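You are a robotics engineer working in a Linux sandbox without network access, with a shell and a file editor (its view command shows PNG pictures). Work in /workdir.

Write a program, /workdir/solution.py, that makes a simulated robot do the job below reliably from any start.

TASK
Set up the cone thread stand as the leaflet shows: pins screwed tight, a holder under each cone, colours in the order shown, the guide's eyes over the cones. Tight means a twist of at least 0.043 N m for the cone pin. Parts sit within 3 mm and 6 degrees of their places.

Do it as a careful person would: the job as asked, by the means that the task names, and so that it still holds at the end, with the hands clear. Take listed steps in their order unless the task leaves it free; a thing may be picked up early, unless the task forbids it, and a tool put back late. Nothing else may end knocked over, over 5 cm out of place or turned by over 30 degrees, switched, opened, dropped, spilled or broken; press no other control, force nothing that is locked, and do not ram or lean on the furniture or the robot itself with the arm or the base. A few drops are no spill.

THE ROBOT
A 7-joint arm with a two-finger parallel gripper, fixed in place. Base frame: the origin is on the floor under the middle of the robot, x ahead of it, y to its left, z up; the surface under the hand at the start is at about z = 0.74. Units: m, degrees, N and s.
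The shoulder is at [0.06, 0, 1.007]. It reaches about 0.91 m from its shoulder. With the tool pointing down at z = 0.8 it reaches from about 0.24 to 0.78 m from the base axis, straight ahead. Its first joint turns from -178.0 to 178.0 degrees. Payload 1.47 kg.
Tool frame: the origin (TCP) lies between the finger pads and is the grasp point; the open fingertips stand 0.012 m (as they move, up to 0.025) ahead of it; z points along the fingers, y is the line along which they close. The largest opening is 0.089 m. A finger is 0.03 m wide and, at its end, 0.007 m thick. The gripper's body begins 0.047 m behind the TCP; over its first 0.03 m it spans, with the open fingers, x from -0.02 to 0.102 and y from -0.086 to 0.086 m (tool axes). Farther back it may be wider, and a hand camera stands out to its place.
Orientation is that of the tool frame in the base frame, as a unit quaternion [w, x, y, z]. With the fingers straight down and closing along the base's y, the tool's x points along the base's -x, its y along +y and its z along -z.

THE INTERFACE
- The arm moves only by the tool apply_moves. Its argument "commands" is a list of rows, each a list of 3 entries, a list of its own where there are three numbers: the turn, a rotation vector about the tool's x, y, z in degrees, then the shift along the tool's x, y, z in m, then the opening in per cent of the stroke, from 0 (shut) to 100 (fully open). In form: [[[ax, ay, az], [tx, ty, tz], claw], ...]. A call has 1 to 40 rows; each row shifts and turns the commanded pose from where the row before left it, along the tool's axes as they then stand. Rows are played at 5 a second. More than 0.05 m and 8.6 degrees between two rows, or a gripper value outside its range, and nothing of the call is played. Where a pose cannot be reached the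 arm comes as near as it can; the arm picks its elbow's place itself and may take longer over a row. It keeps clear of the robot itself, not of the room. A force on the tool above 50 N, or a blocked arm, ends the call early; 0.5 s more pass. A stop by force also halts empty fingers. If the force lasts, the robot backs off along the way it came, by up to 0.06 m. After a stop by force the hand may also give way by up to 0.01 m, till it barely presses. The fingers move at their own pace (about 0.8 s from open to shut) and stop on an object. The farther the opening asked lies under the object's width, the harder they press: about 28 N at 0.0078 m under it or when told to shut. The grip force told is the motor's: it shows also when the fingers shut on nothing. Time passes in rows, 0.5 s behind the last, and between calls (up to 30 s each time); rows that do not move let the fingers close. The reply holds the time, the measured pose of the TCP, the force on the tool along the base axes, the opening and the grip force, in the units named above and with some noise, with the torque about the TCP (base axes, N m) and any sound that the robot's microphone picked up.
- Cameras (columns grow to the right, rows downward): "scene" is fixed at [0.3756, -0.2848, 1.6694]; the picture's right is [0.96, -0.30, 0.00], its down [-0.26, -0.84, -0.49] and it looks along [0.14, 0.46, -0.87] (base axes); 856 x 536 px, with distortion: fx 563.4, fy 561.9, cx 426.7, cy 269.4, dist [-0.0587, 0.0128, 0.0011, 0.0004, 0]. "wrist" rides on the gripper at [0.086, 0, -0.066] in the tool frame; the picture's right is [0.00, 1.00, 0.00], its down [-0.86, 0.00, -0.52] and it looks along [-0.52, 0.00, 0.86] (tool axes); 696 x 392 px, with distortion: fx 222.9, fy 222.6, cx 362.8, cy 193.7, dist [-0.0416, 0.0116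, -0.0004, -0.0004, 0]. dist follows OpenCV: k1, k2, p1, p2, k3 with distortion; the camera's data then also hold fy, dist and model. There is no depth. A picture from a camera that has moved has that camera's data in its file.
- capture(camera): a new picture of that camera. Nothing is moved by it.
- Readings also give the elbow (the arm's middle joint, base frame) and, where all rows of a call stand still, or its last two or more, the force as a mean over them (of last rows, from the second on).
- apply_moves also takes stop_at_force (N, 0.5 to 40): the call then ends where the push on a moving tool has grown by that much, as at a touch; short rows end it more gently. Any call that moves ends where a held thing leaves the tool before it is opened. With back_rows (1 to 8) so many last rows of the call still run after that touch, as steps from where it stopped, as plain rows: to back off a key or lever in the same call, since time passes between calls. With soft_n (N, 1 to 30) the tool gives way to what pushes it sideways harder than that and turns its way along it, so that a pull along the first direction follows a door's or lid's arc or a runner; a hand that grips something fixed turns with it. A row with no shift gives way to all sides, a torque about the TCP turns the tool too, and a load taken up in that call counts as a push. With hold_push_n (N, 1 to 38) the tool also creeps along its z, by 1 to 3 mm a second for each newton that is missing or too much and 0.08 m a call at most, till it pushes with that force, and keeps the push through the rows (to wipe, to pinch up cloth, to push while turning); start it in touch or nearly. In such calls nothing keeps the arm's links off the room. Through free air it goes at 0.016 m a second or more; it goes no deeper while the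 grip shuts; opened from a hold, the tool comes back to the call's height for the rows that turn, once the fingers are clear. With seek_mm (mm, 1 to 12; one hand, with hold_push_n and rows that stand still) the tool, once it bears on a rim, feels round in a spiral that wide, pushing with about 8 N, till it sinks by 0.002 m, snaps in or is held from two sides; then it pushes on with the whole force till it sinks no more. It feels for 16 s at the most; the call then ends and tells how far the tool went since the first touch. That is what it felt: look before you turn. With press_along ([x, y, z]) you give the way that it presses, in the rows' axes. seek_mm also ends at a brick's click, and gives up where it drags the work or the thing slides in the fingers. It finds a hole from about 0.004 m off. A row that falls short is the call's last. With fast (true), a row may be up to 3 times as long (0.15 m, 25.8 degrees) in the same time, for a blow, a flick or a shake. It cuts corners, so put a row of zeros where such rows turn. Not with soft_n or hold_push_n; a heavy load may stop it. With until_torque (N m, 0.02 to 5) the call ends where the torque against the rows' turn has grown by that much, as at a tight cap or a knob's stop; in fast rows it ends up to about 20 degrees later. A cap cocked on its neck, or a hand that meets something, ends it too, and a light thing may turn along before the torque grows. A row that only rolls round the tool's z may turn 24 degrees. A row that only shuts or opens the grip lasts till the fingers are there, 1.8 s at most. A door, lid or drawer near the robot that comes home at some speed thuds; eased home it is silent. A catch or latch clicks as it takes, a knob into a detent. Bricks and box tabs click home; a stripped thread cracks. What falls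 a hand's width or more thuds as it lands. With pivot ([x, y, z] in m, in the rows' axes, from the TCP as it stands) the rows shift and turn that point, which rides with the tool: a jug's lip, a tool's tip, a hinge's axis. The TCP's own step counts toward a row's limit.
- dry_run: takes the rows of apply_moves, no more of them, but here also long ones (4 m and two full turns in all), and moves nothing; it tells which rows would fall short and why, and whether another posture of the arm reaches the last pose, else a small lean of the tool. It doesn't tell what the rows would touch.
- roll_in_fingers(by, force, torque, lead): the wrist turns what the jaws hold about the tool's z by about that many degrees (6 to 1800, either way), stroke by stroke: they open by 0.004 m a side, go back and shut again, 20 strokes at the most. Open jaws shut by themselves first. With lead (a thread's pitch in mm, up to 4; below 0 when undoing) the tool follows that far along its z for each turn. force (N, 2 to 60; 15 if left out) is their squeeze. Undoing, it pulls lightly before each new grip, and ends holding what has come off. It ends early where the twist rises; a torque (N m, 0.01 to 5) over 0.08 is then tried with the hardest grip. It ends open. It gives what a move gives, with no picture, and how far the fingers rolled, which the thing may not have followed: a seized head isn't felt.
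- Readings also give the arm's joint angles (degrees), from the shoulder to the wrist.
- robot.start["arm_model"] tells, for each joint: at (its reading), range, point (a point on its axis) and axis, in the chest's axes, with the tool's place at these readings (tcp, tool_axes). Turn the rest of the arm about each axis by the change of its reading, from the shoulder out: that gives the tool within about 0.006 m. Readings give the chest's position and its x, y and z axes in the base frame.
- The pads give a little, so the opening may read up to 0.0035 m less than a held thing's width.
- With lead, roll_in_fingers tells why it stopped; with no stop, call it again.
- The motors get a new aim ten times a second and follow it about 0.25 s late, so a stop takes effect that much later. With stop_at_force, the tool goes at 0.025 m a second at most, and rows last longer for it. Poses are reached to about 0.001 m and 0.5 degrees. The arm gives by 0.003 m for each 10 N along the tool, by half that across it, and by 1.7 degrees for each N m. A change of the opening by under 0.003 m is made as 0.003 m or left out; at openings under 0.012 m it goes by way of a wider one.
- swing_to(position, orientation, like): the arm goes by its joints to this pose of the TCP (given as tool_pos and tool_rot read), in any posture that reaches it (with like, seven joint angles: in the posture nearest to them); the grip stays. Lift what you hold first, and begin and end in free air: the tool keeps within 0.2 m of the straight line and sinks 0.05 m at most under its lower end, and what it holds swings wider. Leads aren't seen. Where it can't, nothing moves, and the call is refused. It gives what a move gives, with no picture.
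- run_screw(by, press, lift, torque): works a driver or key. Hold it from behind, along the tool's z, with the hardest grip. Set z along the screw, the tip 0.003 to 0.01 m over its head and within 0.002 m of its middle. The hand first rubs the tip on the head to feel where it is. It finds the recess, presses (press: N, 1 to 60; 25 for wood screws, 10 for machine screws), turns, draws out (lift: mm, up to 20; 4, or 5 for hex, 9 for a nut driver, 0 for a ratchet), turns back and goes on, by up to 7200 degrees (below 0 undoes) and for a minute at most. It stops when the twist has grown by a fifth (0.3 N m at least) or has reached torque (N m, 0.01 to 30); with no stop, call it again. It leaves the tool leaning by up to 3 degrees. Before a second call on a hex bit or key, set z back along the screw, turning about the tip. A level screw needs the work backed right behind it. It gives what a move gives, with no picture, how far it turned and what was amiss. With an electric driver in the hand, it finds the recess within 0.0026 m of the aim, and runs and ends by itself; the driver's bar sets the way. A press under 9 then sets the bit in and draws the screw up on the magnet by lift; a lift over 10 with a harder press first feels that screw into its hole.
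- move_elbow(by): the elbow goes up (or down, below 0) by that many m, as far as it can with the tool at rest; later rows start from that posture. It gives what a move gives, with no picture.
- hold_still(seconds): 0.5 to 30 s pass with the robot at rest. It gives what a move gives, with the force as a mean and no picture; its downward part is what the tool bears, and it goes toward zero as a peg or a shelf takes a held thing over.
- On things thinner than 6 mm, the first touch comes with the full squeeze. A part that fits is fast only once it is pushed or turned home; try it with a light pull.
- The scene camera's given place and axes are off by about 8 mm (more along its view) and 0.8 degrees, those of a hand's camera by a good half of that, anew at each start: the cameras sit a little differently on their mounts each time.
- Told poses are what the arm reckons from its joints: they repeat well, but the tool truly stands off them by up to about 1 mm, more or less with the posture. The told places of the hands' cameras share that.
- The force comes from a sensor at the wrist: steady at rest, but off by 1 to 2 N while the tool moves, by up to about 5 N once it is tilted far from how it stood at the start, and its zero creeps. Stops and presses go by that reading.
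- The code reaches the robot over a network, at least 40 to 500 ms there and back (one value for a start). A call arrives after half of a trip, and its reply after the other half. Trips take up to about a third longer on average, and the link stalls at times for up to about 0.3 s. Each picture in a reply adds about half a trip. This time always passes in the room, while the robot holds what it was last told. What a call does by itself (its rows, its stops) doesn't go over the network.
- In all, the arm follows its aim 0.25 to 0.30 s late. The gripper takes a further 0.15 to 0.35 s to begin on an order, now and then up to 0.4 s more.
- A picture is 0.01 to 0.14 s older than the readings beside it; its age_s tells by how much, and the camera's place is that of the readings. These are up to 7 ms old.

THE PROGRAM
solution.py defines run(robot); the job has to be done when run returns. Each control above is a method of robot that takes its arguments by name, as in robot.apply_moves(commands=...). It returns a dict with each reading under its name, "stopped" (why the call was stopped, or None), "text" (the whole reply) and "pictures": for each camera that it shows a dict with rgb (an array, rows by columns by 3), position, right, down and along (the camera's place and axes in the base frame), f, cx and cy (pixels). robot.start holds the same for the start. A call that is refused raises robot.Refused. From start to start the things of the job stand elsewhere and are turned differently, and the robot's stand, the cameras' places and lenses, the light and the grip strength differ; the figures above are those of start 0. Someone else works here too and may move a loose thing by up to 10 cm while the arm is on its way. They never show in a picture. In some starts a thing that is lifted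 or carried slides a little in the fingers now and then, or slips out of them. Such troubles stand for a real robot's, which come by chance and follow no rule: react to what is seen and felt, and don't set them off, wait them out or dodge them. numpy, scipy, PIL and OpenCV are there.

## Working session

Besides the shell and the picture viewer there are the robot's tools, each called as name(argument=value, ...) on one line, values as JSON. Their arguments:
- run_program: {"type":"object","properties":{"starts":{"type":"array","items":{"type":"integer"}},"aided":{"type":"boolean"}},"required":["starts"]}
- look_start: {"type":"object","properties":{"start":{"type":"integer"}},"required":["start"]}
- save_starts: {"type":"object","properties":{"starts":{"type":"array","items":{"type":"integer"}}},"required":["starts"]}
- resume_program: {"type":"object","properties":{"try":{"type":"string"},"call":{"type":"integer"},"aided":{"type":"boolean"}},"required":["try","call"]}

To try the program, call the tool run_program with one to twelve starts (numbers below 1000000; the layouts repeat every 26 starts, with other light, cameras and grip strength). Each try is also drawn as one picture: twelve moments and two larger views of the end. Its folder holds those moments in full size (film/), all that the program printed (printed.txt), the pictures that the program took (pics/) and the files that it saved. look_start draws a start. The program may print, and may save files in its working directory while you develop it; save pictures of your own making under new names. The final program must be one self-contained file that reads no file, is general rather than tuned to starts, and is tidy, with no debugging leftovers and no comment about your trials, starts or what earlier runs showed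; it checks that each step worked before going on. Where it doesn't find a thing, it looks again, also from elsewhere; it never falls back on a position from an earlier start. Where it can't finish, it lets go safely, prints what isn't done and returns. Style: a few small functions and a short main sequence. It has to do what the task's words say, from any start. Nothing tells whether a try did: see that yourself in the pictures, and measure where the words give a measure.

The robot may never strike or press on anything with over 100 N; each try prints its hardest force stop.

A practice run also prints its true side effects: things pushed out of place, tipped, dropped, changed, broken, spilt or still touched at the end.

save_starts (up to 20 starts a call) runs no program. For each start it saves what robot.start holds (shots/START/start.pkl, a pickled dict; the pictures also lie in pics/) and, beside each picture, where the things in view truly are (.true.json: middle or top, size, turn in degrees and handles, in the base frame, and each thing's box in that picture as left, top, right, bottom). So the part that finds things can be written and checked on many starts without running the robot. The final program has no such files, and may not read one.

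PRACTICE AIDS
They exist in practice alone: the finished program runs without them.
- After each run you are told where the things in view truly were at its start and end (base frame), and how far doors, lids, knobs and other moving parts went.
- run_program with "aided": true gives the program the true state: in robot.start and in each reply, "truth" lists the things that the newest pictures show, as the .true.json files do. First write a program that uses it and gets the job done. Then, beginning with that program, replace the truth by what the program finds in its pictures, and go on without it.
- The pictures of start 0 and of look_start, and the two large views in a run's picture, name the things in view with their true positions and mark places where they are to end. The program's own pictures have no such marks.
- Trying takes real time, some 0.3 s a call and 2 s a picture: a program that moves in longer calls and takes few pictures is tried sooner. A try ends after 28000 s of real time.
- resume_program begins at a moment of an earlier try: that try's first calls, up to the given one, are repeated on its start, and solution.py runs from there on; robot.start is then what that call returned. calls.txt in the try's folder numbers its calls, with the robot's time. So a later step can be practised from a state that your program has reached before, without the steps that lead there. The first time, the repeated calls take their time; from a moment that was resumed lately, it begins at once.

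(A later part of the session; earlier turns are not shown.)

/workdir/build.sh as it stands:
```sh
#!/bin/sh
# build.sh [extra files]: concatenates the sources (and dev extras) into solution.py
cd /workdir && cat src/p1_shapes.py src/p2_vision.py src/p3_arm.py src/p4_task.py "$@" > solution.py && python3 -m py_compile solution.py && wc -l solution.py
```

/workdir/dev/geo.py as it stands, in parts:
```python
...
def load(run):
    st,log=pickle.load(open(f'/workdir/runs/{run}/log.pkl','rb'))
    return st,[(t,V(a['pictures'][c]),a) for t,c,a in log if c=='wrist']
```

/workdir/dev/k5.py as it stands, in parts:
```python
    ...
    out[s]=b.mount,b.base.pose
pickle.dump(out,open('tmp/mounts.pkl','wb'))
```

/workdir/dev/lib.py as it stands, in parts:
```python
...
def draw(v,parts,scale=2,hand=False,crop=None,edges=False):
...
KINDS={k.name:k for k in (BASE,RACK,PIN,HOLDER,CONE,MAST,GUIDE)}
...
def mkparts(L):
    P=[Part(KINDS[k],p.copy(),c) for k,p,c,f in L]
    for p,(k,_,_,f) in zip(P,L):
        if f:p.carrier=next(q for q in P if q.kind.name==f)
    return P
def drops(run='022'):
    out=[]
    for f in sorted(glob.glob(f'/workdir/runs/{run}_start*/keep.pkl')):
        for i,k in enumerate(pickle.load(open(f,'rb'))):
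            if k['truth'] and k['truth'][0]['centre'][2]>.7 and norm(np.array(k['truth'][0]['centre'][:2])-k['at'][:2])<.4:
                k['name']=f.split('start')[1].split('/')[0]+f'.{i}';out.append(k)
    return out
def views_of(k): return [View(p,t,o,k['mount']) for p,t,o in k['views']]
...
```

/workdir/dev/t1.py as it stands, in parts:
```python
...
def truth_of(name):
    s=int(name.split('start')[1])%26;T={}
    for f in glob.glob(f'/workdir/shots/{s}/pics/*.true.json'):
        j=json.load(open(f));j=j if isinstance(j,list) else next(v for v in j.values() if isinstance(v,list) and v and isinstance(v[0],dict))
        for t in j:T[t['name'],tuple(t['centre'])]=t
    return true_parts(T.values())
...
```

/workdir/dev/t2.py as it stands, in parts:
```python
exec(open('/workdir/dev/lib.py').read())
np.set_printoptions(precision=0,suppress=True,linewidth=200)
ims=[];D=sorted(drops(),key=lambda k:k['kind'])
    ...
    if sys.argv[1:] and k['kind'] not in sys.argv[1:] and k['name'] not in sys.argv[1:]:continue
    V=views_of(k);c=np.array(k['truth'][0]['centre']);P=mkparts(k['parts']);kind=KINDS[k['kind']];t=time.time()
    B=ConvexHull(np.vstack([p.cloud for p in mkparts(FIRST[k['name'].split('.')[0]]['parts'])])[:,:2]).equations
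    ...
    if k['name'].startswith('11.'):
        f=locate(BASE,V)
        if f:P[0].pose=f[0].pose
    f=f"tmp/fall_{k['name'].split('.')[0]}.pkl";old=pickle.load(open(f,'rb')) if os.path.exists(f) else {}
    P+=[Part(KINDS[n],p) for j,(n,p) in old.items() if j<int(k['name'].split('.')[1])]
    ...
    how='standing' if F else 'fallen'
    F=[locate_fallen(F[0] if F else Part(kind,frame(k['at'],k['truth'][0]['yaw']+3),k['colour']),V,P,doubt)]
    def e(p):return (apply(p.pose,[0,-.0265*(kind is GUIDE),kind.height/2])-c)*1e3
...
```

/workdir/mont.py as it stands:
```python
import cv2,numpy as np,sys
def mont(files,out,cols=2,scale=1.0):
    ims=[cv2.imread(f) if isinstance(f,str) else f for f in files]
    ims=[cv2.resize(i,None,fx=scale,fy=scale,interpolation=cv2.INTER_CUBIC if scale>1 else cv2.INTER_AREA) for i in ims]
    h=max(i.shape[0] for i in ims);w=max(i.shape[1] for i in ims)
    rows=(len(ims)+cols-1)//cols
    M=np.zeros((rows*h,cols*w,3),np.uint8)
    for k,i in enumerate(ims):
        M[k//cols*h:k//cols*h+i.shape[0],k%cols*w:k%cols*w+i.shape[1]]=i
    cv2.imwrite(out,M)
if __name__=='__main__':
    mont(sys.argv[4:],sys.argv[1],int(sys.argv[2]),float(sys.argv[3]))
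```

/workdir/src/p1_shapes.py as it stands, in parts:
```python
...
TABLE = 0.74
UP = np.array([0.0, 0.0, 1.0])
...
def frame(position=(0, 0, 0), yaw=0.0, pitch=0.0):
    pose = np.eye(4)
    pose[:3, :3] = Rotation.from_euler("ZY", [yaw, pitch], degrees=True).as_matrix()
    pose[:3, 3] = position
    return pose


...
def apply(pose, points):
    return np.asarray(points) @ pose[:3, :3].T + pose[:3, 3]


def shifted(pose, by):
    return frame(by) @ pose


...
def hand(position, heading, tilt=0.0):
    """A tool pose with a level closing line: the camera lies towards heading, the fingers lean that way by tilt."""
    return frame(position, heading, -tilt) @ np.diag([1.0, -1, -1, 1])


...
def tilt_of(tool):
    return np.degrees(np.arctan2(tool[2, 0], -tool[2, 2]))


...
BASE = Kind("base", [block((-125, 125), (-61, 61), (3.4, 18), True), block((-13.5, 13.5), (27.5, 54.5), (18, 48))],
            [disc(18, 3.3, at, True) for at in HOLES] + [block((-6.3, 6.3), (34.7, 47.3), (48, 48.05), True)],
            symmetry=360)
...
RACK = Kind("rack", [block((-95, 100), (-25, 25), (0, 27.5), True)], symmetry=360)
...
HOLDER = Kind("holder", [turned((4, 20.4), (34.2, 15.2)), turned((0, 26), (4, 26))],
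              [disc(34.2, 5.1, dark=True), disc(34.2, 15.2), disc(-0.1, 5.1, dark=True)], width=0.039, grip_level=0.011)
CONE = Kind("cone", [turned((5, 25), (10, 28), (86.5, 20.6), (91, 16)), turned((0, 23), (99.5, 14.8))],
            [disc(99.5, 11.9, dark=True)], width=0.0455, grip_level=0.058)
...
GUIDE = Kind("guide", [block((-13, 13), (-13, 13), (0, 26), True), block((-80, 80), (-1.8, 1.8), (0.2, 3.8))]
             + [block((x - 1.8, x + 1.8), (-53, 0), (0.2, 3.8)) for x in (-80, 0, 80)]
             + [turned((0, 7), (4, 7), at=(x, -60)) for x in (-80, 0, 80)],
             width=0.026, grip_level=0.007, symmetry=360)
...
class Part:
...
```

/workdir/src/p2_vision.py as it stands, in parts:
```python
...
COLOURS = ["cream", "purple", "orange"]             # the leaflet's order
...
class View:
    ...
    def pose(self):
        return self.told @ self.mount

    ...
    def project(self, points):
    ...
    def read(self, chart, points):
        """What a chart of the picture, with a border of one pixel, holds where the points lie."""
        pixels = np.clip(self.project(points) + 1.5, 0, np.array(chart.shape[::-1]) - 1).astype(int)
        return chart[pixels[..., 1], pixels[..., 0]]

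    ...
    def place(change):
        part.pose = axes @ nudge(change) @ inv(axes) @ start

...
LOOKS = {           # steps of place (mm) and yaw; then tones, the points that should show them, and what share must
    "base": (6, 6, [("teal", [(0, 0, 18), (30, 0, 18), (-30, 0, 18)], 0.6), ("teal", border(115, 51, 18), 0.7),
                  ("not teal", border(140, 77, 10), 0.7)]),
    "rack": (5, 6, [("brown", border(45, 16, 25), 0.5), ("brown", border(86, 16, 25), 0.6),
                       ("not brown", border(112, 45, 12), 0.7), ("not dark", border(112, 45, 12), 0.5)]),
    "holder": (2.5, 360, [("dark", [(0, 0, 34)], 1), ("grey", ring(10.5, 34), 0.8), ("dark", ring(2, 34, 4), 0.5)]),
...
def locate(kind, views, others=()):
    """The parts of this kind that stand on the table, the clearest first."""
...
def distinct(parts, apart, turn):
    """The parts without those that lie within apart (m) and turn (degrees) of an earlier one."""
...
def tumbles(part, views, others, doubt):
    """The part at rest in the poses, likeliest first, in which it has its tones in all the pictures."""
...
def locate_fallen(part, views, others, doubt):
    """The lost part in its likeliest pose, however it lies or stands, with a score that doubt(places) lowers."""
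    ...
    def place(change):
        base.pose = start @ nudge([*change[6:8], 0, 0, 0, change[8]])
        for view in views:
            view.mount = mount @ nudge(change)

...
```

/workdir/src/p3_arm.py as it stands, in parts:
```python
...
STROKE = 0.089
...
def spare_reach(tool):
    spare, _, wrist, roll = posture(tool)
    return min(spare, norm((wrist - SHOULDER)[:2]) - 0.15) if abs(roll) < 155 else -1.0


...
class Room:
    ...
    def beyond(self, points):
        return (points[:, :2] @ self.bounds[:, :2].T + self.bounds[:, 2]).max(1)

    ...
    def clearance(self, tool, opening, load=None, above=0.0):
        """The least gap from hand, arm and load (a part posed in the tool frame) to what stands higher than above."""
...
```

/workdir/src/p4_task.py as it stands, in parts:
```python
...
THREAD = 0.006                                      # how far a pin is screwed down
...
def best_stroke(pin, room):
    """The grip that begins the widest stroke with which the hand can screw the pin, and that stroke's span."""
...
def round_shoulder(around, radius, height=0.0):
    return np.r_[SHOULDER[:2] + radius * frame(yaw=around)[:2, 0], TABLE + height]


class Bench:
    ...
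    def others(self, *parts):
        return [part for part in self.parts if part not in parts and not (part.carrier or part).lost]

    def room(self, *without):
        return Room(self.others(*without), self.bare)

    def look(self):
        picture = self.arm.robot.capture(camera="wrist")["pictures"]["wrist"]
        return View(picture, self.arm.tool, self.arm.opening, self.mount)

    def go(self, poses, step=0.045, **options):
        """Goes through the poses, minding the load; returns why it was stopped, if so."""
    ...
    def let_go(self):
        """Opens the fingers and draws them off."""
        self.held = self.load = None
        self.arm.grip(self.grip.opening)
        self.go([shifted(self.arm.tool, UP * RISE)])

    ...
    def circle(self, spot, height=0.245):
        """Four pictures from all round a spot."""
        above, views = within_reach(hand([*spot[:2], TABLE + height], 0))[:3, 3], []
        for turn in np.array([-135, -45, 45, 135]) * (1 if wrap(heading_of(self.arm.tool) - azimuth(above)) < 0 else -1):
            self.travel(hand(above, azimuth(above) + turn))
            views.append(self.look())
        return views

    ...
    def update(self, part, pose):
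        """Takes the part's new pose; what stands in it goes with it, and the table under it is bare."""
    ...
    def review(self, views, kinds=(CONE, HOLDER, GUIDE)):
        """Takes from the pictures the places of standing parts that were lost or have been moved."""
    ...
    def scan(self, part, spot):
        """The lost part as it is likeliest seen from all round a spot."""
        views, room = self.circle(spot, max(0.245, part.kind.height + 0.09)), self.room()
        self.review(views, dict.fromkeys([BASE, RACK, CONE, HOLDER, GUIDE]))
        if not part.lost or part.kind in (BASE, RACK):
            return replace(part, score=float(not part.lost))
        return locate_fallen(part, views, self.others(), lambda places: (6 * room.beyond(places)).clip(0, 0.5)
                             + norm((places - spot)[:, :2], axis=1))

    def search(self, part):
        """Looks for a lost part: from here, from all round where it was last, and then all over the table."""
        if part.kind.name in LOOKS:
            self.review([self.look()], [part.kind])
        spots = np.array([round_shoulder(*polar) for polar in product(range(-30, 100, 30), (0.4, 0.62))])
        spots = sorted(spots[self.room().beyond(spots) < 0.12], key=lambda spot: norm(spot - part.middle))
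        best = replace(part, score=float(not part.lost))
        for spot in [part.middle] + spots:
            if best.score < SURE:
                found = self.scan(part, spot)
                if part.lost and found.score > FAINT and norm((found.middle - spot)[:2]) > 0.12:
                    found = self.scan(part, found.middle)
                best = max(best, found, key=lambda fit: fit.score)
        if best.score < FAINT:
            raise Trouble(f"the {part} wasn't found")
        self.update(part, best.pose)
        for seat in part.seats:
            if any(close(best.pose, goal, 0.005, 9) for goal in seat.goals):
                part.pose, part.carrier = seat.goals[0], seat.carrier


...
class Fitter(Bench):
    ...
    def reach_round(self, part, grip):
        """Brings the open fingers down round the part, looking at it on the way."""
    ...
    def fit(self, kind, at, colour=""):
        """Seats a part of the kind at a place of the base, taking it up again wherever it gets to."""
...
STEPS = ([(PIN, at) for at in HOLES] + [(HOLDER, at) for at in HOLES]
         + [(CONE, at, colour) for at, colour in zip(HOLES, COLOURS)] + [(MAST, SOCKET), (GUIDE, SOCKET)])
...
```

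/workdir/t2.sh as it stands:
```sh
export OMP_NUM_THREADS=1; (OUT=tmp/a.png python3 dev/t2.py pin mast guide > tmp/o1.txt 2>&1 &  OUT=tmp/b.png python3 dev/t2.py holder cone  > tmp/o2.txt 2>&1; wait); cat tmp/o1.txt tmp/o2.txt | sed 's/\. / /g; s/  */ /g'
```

View /workdir/tmp/a.png

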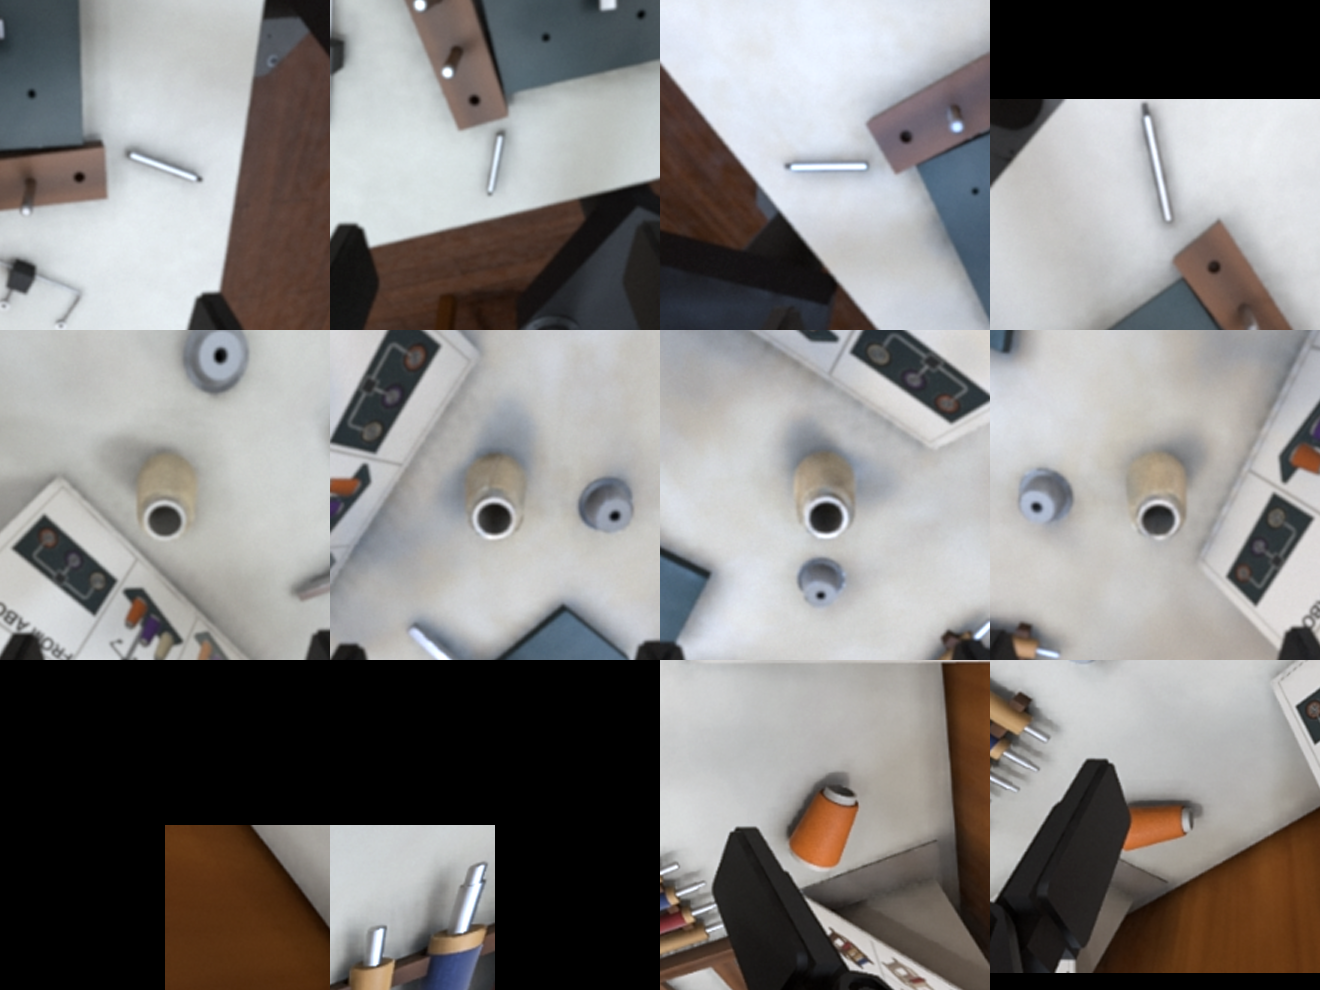

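```bash
cd /workdir && python3 - <<'EOF'
p='dev/t2.py';s=open(p).read()
s=s.replace("    V=views_of(k);","    k['mount'],bp=pickle.load(open('tmp/mounts.pkl','rb'))[int(k['name'].split('.')[0])];V=views_of(k);")
s=s.replace('''        f=locate(BASE,V)
        if f:P[0].pose=f[0].pose
''','''        P[0].pose=bp
''')
s=s.replace("F=[locate_fallen(F[0] if F else","F=F[:1] if F and kind is not GUIDE else [locate_fallen(F[0] if F else")
open(p,'w').write(s)
p='src/p4_task.py';s=open(p).read()
s=s.replace('''        views, room = self.circle(spot, max(0.245, part.kind.height + 0.09)), self.room()
        self.review(views, dict.fromkeys([BASE, RACK, CONE, HOLDER, GUIDE]))
        if not part.lost or part.kind in (BASE, RACK):
            return replace(part, score=float(not part.lost))
        return locate_fallen(part, views, self.others(), lambda places: (6 * room.beyond(places)).clip(0, 0.5)
                             + norm((places - spot)[:, :2], axis=1))
''','''        views, room = self.circle(spot, max(0.245, part.kind.height + 0.09)), self.room()
        self.review(views, [BASE, RACK, CONE, HOLDER, GUIDE])
        if part.kind in (BASE, RACK) or (part.kind in (CONE, HOLDER) and not part.lost):
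            return replace(part, score=float(not part.lost))
        return locate_fallen(part, views, self.others(part), lambda places: (6 * room.beyond(places)).clip(0, 0.5)
                             + norm((places - spot)[:, :2], axis=1))
''')
s=s.replace('''        if part.kind.name in LOOKS:
            self.review([self.look()], [part.kind])
''','''        if part.kind in (CONE, HOLDER):
            self.review([self.look()], [part.kind])
''')
open(p,'w').write(s)
EOF
python3 dev/t2.py 11.0 11.2 11.3 11.4 11.5
cat > dev/t6.py <<'EOF'
# false positives: look for a kind that is NOT lost, in the drop views
exec(open('/workdir/dev/lib.py').read())
np.set_printoptions(precision=0,suppress=True,linewidth=200)
FIRST={}
for k in drops():FIRST.setdefault(k['name'].split('.')[0],k)
M=pickle.load(open('tmp/mounts.pkl','rb'))
for kn in sys.argv[1:]:
  r=[];ims=[]
  for k in drops():
    s=int(k['name'].split('.')[0]);k['mount'],bp=M[s]
    if k['name'] in('11.0','16.1','16.2'):continue
    V=views_of(k);P=mkparts(k['parts']);P[0].pose=bp
    old=pickle.load(open(f'tmp/fall_{s}.pkl','rb'));P+=[Part(KINDS[n],p) for j,(n,p) in old.items() if j<=int(k['name'].split('.')[1])]
    B=ConvexHull(np.vstack([p.cloud for p in mkparts(FIRST[str(s)]['parts'])])[:,:2]).equations
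    def doubt(pl):return ((pl[:,:2]@B[:,:2].T+B[:,2]).max(1)*6).clip(0,.5)+norm((pl-k['at'])[:,:2],axis=1)
    kind,col=(CONE,kn) if kn in COLOURS else (KINDS[kn],'')
    f=locate_fallen(Part(kind,frame(k['at']),col),V,P,doubt)
    r.append((round(float(f.score),2),k['name']))
    v=min(V,key=lambda v:norm(v.project(f.middle)-[360,130]))
    im=np.ascontiguousarray(draw(v,[f],2,crop=(f.middle,55)));cv2.putText(im,f"{k['name']} {kn} {f.score:.2f}",(2,12),0,.45,(0,0,255));ims.append((f.score,im))
  print(kn,sorted(r,reverse=True)[:8],flush=True)
  cv2.imwrite(f'tmp/fp_{kn}.png',np.hstack([i for s,i in sorted(ims,key=lambda x:-x[0])[:6]]))
EOF
export OMP_NUM_THREADS=1; python3 dev/t6.py pin mast guide & python3 dev/t6.py holder cream orange; wait; python3 -c "
import cv2,numpy as np
cv2.imwrite('tmp/a.png',np.vstack([cv2.imread(f'tmp/fp_{k}.png') for k in 'pin mast guide holder cream orange'.split()]))"
```

```text
ok  11.3 cone 0 standing | 0.89 [ 1.  1. -0.] 0 y0 2s
ok  11.4 cone 95 fallen | 0.73 [0. 1. 1.] 94 y-115 3s
ok  11.5 guide 90 fallen | 0.68 [1. 1. 1.] 90 y-56 6s
BAD 11.0 mast 99 fallen | 0.12 [ 31. -58. -14.] 94 y-48 3s
ok  11.2 pin 90 fallen | 0.47 [-1.  1.  2.] 90 y19 1s
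pin [(0.62, '14.3'), (0.35, '14.4'), (0.34, '14.5'), (0.31, '12.0'), (0.28, '8.4'), (0.26, '11.5'), (0.24, '12.1'), (0.23, '17.4')]
mast [(0.66, '12.2'), (0.63, '17.0'), (0.54, '11.3'), (0.53, '16.0'), (0.52, '8.4'), (0.52, '17.1'), (0.51, '17.3'), (0.5, '12.3')]
holder [(0.32, '12.3'), (0.3, '12.1'), (0.28, '8.1'), (0.26, '17.4'), (0.24, '14.5'), (0.24, '12.4'), (0.24, '11.2'), (0.23, '8.4')]
guide [(0.12, '12.2'), (0.12, '12.1'), (0.11, '17.1'), (0.11, '12.0'), (0.09, '12.4'), (0.09, '12.3'), (0.08, '8.4'), (0.07, '14.5')]
cream [(0.35, '14.1'), (0.27, '16.4'), (0.26, '17.1'), (0.25, '12.0'), (0.24, '17.3'), (0.24, '14.0'), (0.23, '12.4'), (0.22, '17.2')]
Still running in the background as job /tmp/bash_jobs.1000/3d8eacc3a245 (pid 6200).
```

View /workdir/tmp/a.png

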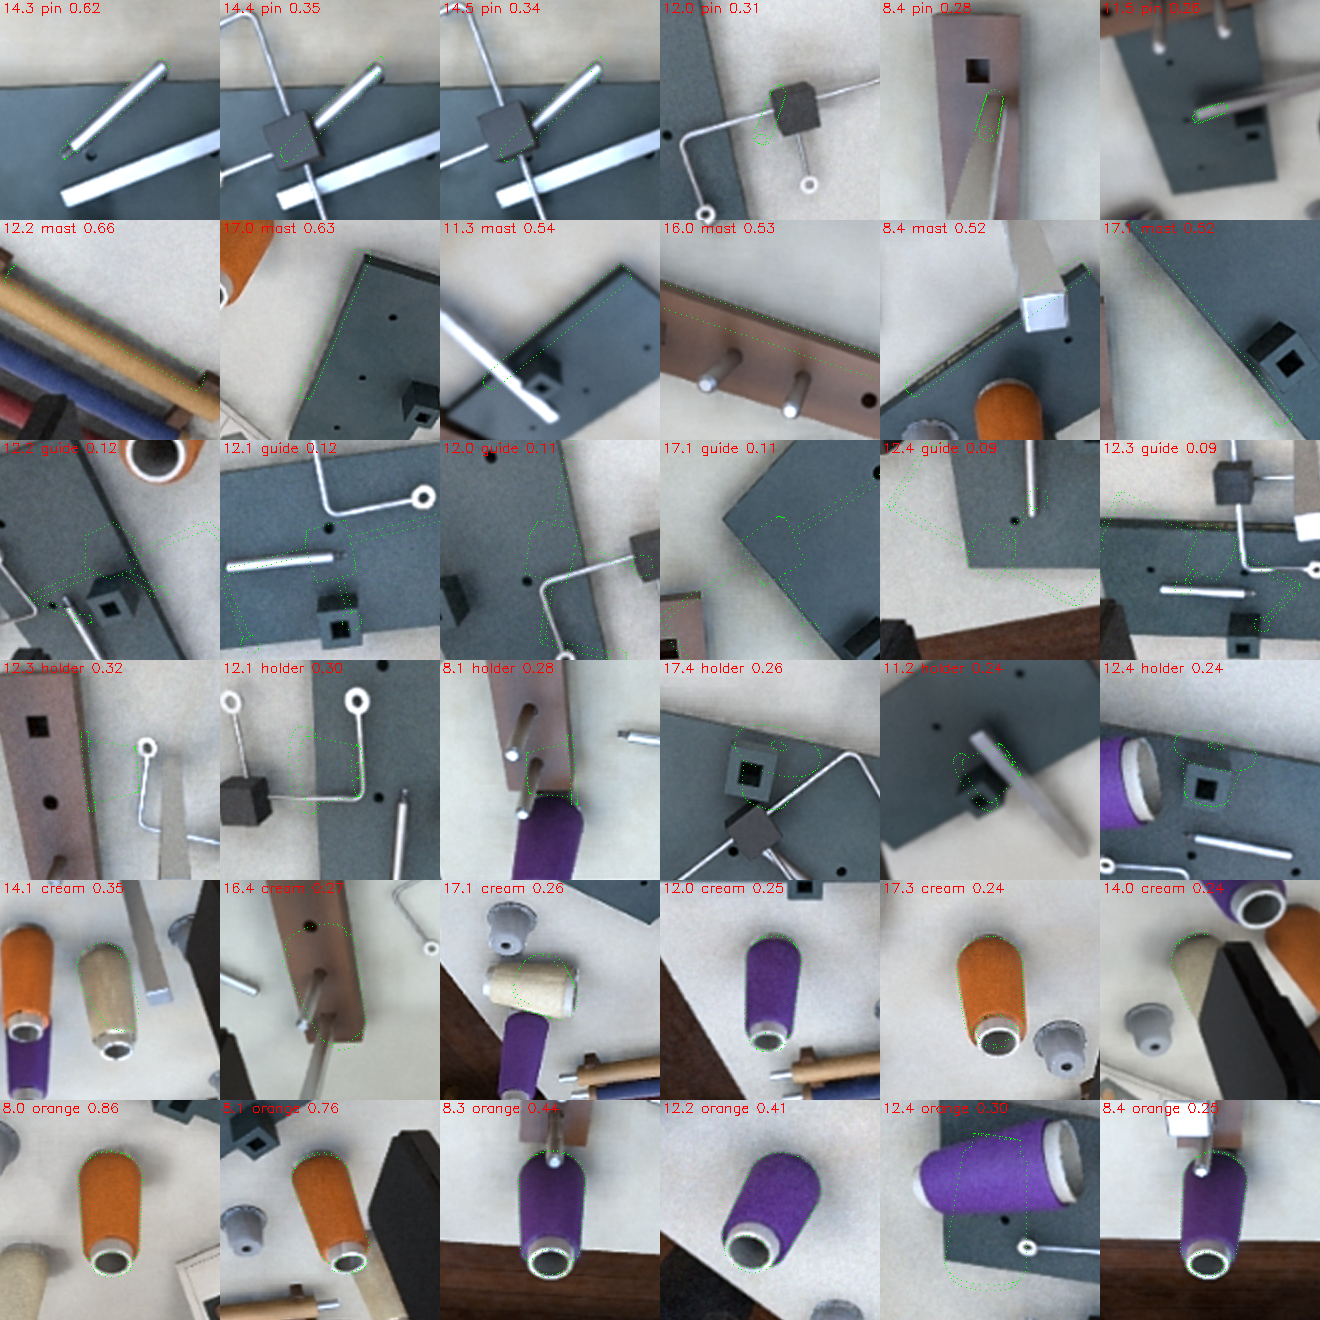

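```bash
cd /workdir; cat /tmp/bash_jobs.1000/3d8eacc3a245/rc; tail -3 /tmp/bash_jobs.1000/3d8eacc3a245/stdout; cat /tmp/bash_jobs.1000/3d8eacc3a245/stderr; ls -la tmp/fp_* tmp/a.png
```

```text
0
guide [(0.12, '12.2'), (0.12, '12.1'), (0.11, '17.1'), (0.11, '12.0'), (0.09, '12.4'), (0.09, '12.3'), (0.08, '8.4'), (0.07, '14.5')]
cream [(0.35, '14.1'), (0.27, '16.4'), (0.26, '17.1'), (0.25, '12.0'), (0.24, '17.3'), (0.24, '14.0'), (0.23, '12.4'), (0.22, '17.2')]
orange [(0.86, '8.0'), (0.76, '8.1'), (0.44, '8.3'), (0.41, '12.2'), (0.3, '12.4'), (0.25, '8.4'), (0.25, '17.1'), (0.22, '8.2')]
-rw-r--r-- 1 agent agent 2319355 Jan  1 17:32 tmp/a.png
-rw-r--r-- 1 agent agent  392438 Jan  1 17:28 tmp/fp_cream.png
-rw-r--r-- 1 agent agent  412842 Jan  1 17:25 tmp/fp_guide.png
-rw-r--r-- 1 agent agent  397278 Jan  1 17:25 tmp/fp_holder.png
-rw-r--r-- 1 agent agent  367938 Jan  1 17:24 tmp/fp_mast.png
-rw-r--r-- 1 agent agent  387616 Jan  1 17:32 tmp/fp_orange.png
-rw-r--r-- 1 agent agent  361349 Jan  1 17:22 tmp/fp_pin.png
```

View /workdir/tmp/a.png

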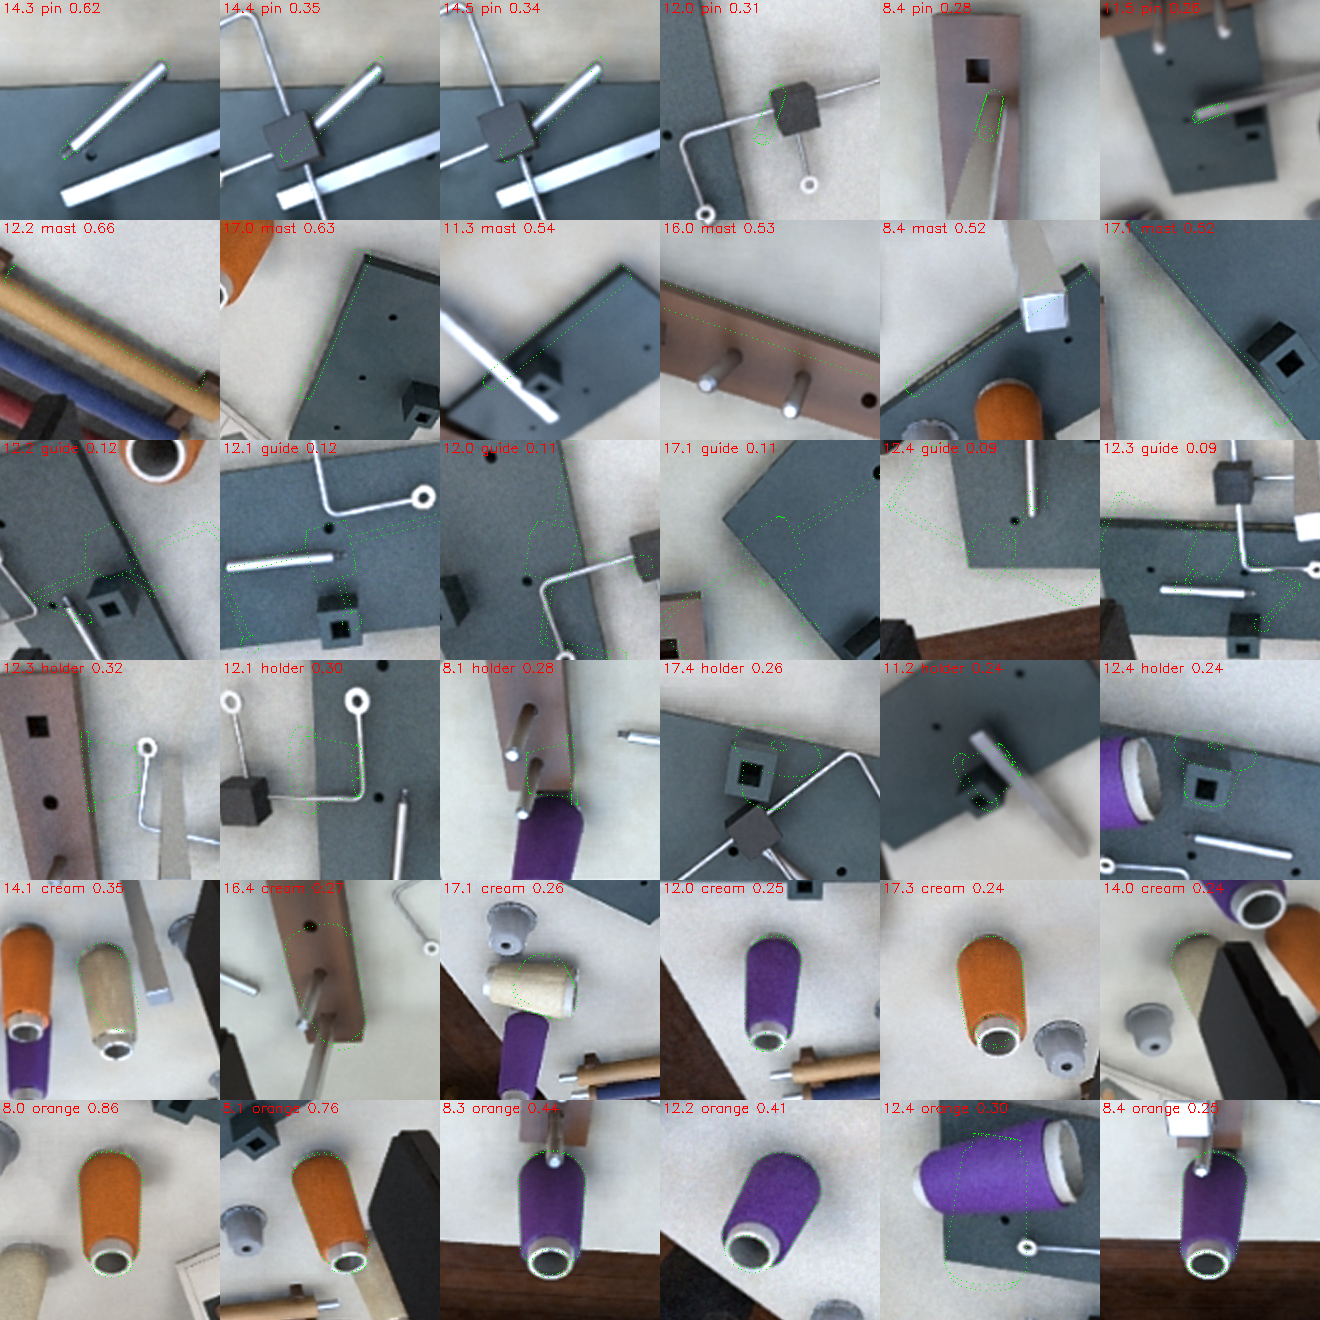

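```bash
cd /workdir
cat > dev/sim.py <<'EOF'
# kinematic stand-in: plans and routes on true layouts
import sys;ARGS=sys.argv[1:];sys.argv=sys.argv[:1]
exec(open('/workdir/dev/t1.py').read().split("if __name__")[0])
np.set_printoptions(precision=0,suppress=True,linewidth=200)
class KArm(Arm):
    def __init__(s,b):
        s.b,s.claw,s.pose,s.w,s.t=b,100.,hand(round_shoulder(30,.45,.3),30),.0887,0
    tool=property(lambda s:s.pose);opening=property(lambda s:s.w)
    def follow(s,poses,step=.045,**o):
        b=s.b;n=0
        for p in poses:
            n+=int(max(norm(p[:3,3]-s.pose[:3,3])/step,np.degrees(Rotation.from_matrix(s.pose[:3,:3].T@p[:3,:3]).magnitude())/8.4))+1
            if len(poses)>3:
                b.worst=min(b.worst,(b.room(b.held).clearance(p,s.w,b.load) if p is not poses[-1] else 1,b.what));b.reach=min(b.reach,(spare_reach(p),b.what))
                if b.load:b.high=max(b.high,apply(p,b.load.cloud)[:,2].min()-TABLE)
            s.pose=p
        s.t+=.2*n+1.2
        if not b.held:s.w=s.claw/100*STROKE
    def grip(s,o): s.claw=100*o/STROKE;s.w=o or s.b.pinched.kind.width;s.t+=1.5
    def raise_elbow(s):pass
class KFit(Fitter):
    def __init__(s,T):
        super().__init__(FakeRobot);s.arm=KArm(s);T=list(T);s.worst=s.reach=(1,'');s.what='';s.high=0;s.notes=[]
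        for p in s.parts:
            if not p.carrier:
                t=next(t for t in T if t.kind is p.kind);T.remove(t);s.update(p,t.pose)
    def look(s):return None
    def review(s,*a):pass
    def confirm(s,*a):pass
    def check_load(s,v):pass
    def sits(s,p):return True
    def search(s,p):p.lost=False
    def pinch(s,p):s.pinched=p;s.arm.grip(0)
    def lower(s,tool,start):s.go([tool]);return 0
    def seat(s,tool,place):s.go([tool])
    def take(s,part,grip):
        super().take(part,grip);s.what=f'{part}';s.notes.append(f"{part.kind.name[0].upper()}{grip.tilt or ''}{'s' if grip.skew else ''}{'n' if grip.opening<part.kind.width+.02 else ''}:{grip.cost:.0f}")
    def set_down(s,place):
        s.high=0;super().set_down(place);s.notes[-1]+=f'/{s.high*100:.0f}'+('' if place.carrier else f'>table{tilt_of(s.arm.tool):.0f}')
    def screw(s,pin):
        g,span=best_stroke(pin,s.room(pin));s.reach_round(pin,g);s.notes[-1]+=f'~{span:.0f}'+(f't{g.tilt}' if g.tilt else '');s.let_go();pin.pose=shifted(pin.pose,-UP*THREAD)
def layout(n):
    T=truth_of(f'x_start{n}');tb=pickle.load(open('/workdir/tmp/tables.pkl','rb'))
    if n in tb:T=mkparts(tb[n][1])
    return T
if __name__=='__main__':
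  for n in map(int,ARGS):
    T=layout(n);t=time.time()
    try:f=KFit(T)
    except StopIteration:print(n,'incomplete',[p.kind.name for p in T]);continue
    try:
        for st in STEPS:f.fit(*st)
    except Trouble as e:f.notes.append(str(e))
    print(n,*f.notes,f'| gap {f.worst[0]*1e3:.0f} {f.worst[1]} reach {f.reach[0]*1e3:.0f} {f.reach[1]} cpu {time.time()-t:.0f}',flush=True)
EOF
export OMP_NUM_THREADS=1; timeout 500 python3 dev/sim.py 0 1 2 3 4 5 6 7 8 9 10 11 12 > tmp/o1.txt 2>&1 & timeout 500 python3 dev/sim.py 13 14 15 16 17 18 19 20 21 22 23 24 25 > tmp/o2.txt 2>&1; wait; cat tmp/o1.txt tmp/o2.txt | cut -c1-260
```

```text
0 P:2/6~280 P:2/9~280 P15:3/15~280 H15:2/12 H15:3/12 H:3/12 C:1/12 C:1/12 C:1/12 M15:2/8 G30:4/23 | gap 23 pin reach 36 mast cpu 32
1 P15:2/6~120t15 P:2/9~280 P15:3/15~280 H15:3/12 H:3/12 H15:3/12 C15:2/12 C:2/12 C:2/12 M30:3/15 G:4/23 | gap 23 pin reach 6 pin cpu 32
2 P:2/6~280 P:2/9~280 P15:3/15~180 H15:2/12 H:3/12 H15:3/12 C:1/12 C:2/12 C15:2/12 M30:3/8 G:2/23 | gap 20 guide reach 8 pin cpu 32
3 P:2/6~280 P:2/9~280 P15:3/15~280 H15:2/12 H:3/12 H15:3/12 C:1/12 C:1/12 C15:2/12 M30:3/8 G60s:18/23 | gap 21 pin reach 13 mast cpu 33
4 P:2/6~280 P:2/8~280 P15:3/15~280 H15:2/12 H:3/12 H15:3/12 C:1/12 C:1/12 C15:3/12 M15:2/8 G15:3/23 | gap 21 pin reach 11 purple cone cpu 31
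5 P:2/8~280 P:2/9~280 P15:3/15~280 H15:3/12 H:3/12 H15:3/12 C:1/12 C:1/12 C15:3/12 M15:2/8 G30:4/23 | gap 21 holder reach 15 purple cone cpu 31
6 P:2/6~280 P:2/9~280 P15:3/15~280 H15:2/12 H:3/12 H15:3/12 C:1/12 C:1/12 C:1/12 M:1/8 G:2/23 | gap 21 cream cone reach 40 orange cone cpu 31
7 P:2/6~280 P:2/9~280 P15:3/15~280 H15:2/12 H:3/12 H:3/12 C:1/12 C:1/12 C:1/12 M15:2/8 G15:2/23 | gap 23 pin reach 56 orange cone cpu 38
8 P:2/6~280 P:2/9~280 P15:3/15~280 H15:2/12 H:3/12 H15:2/12 C:2/12 C:1/12 C:1/12 M15:2/15 G45:7/23 | gap 20 purple cone reach 15 guide cpu 35
9 P15:3/6~110t15 P15:3/6~40t15 P15:3/15~280t15 H15:2/12 H:3/12 H15:3/12 C15:2/12 C:2/12 C:1/12 M15:2/15 G30:4/23 | gap 20 pin reach 10 pin cpu 32
10 P:2/6~280t8 P:2/9~280 P15:3/15~280 H15:2/12 H:3/12 H15:3/12 C:1/12 C:1/12 C15:2/12 M15:2/8 G30:4/23 | gap 20 pin reach 20 mast cpu 31
11 P:1/9~280 P:2/9~280 P15:3/15~150 H15:2/12 H15:3/12 H15:3/12 C:1/12 C:1/12 C:2/12 M:1/13 G:2/23 | gap 20 pin reach 45 purple cone cpu 34
12 P:2/6~280 P:2/9~280 P15:3/15~280 H15:2/12 H:3/12 H15:3/12 C:1/12 C:1/12 C15:2/12 M15:2/15 G15:3/23 | gap 20 holder reach 20 mast cpu 33
13 P:2/6~280 P:2/9~280 P15:3/15~280 H15:2/12 H:3/12 H15:3/12 C15:2/12 C:1/12 C15:2/12 M30:3/8 G30:4/23 | gap 21 pin reach 19 pin cpu 30
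14 P:2/6~280 P:2/9~280 P15:3/15~280 H15:2/17 H:3/12 H15:3/12 C:2/12 C:1/12 C:1/12 M:1/8 G:2/23 | gap 21 holder reach 28 cream cone cpu 40
15 P:2/9~170 P:2/9~280 P15:3/15~280 H15:2/12 H:3/12 H15:3/12 C15:2/12 C:1/12 C:1/12 M15:2/8 G15:3/15>table15 G15:3/23 | gap 20 holder reach 15 mast cpu 47
16 P:2/8~280 P:2/9~280 P15:3/15~280 H15:2/12 H:3/12 H15:3/12 C:2/12 C:1/12 C:1/12 M15:2/8 G:2/23 | gap 21 holder reach 15 guide cpu 34
17 P:2/6~280 P:2/9~280 P15:3/15~280 H15:2/12 H:3/12 H:3/12 C:1/12 C:1/12 C:2/12 M:2/8 G45:7/23 | gap 20 guide reach 15 guide cpu 32
18 P:2/6~280 P:2/9~280 P15:3/15~280 H15:2/12 H:3/12 H15:3/12 C:1/12 C:1/15 C:1/12 M30:3/8 G30:5/23 | gap 20 cream cone reach 12 guide cpu 32
19 P:2/6~170 P:2/9~280 P15:3/15~280 H15:2/12 H:3/12 H15:4/12 C:1/12 C15:2/12 C:1/12 M15:2/8 G:2/23 | gap 21 holder reach 36 mast cpu 33
20 P:2/6~280 P:2/9~280 P15:3/15~280 H15:3/12 H:3/12 H:3/12 C:1/12 C:1/12 C:2/14 M:1/8 G:2/23 | gap 21 pin reach 31 purple cone cpu 32
21 P:2/6~280 P:2/9~280 P15:3/15~160t8 H15:2/12 H:3/12 H15:3/12 C:1/12 C:1/12 C15:2/12 M30:3/8 G45s:9/20>table45 G:3/23 | gap 21 pin reach 5 pin cpu 40
22 P:2/6~280 P:2/9~280 P15:3/15~280 H15:2/12 H:3/12 H15:3/12 C:1/12 C:2/12 C:1/12 M:2/8 G15:2/23 | gap 22 holder reach 23 mast cpu 33
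23 P:2/6~280 P:2/9~280 P15:3/15~280 H15:2/12 H:3/12 H15:2/12 C:2/12 C:1/12 C:1/12 M15:2/8 G:2/23 | gap 22 pin reach 42 holder cpu 33
24 P:1/6~280 P:2/6~280 P15:3/15~280 H15:3/12 H:3/12 H15:3/12 C:1/12 C:1/12 C:2/12 M:1/8 G:2/23 | gap 20 holder reach 29 pin cpu 30
25 P:2/6~280 P:2/9~280 P15:3/15~280 H15:2/12 H:3/12 H15:3/12 C:1/12 C:1/12 C:1/12 M15:2/8 G:3/23 | gap 20 holder reach 20 mast cpu 32
```

```bash
cd /workdir && cat > dev/t7.py <<'EOF'
# tone scores of true and absent parts
exec(open('/workdir/dev/lib.py').read())
FIRST={}
for k in drops():FIRST.setdefault(k['name'].split('.')[0],k)
M=pickle.load(open('tmp/mounts.pkl','rb'))
for kn in sys.argv[1:]:
  r=[];tr=[]
  for k in drops():
    s=int(k['name'].split('.')[0]);k['mount'],bp=M[s]
    if k['name'] in('16.1','16.2'):continue
    V=views_of(k);P=mkparts(k['parts']);P[0].pose=bp;mine=kn==k['kind'];c=np.array(k['truth'][0]['centre'])
    if k['name']=='11.0' and not mine:continue
    old=pickle.load(open(f'tmp/fall_{s}.pkl','rb'));P+=[Part(KINDS[n],p) for j,(n,p) in old.items() if j<=int(k['name'].split('.')[1])-mine]
    B=ConvexHull(np.vstack([p.cloud for p in mkparts(FIRST[str(s)]['parts'])])[:,:2]).equations
    def doubt(pl):return ((pl[:,:2]@B[:,:2].T+B[:,2]).max(1)*6).clip(0,.5)+norm((pl-k['at'])[:,:2],axis=1)
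    kind=KINDS[kn];R=distinct(tumbles(Part(kind,frame(k['at']),(k['colour'] or 'cream')*(kind is CONE)),V,P,doubt),.02,20)[:3]
    if mine:tr.append((k['name'],k['truth'][0]['tilt'],[(round(float(f.score),2),int(norm(f.middle-c)*1e3)) for f in R]))
    else:r.append((round(float(R[0].score),2),k['name']))
  print(kn,'false',sorted(r,reverse=True)[:10],'\n true',*tr,sep='\n  ',flush=True)
EOF
./build.sh dev/hook.py; (OMP_NUM_THREADS=1 nice python3 dev/t7.py mast holder cone pin guide > tmp/o7.txt 2>&1 &)
```

```text
1454 solution.py
```

run_program(starts=[0], aided=true)

```text
start 0: the program ran to its end; ended at 892 s after 420 calls; force stops 0; side effects: none; picture: runs/023_start0/film.png
truly, at the start (base frame, m): cone stand base middle [0.616, 0.157, 0.764], turned -89.0 degrees; cone holder middle [0.438, 0.192, 0.757], turned -43.0 degrees; thread cone middle [0.462, 0.02, 0.79], turned -26.0 degrees; cone holder middle [0.697, -0.035, 0.757], turned 73.0 degrees; thread cone middle [0.598, -0.036, 0.79], turned -150.0 degrees; cone holder middle [0.762, 0.109, 0.757], turned -82.0 degrees; thread cone middle [0.492, -0.134, 0.79], turned -65.0 degrees; square mast middle [0.65, 0.375, 0.834], turned -90.0 degrees; thread guide middle [0.584, 0.547, 0.753], turned -81.0 degrees; cone pin middle [0.51, 0.375, 0.784], turned -90.0 degrees; cone pin middle [0.555, 0.375, 0.784], turned -90.0 degrees; cone pin middle [0.6, 0.375, 0.784], turned -90.0 degrees
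truly, at the end (base frame, m): cone stand base middle [0.616, 0.157, 0.764], turned -89.0 degrees; cone holder middle [0.596, 0.237, 0.775], turned -26.0 degrees; thread cone middle [0.596, 0.237, 0.812], turned 4.0 degrees; cone holder middle [0.599, 0.077, 0.775], turned 78.0 degrees; thread cone middle [0.598, 0.157, 0.812], turned -89.0 degrees; cone holder middle [0.598, 0.157, 0.775], turned -97.0 degrees; thread cone middle [0.599, 0.077, 0.812], turned 11.0 degrees; square mast middle [0.657, 0.158, 0.848], turned -89.0 degrees; thread guide middle [0.631, 0.157, 0.93], turned -89.0 degrees; cone pin middle [0.596, 0.237, 0.79], turned -88.0 degrees; cone pin middle [0.597, 0.157, 0.79], turned -60.0 degrees; cone stand leaflet middle [0.925, 0.276, 0.873], turned -90.0 degrees
truly, parts that move: pink mailer right inner wall turns from 90 (shut) to 0 (open) degrees: 0 at the start, 0 to 0 on the way, 0 at the end
cpu 84 troubles [(387, 'search mast'), (410, 'search guide')]
```

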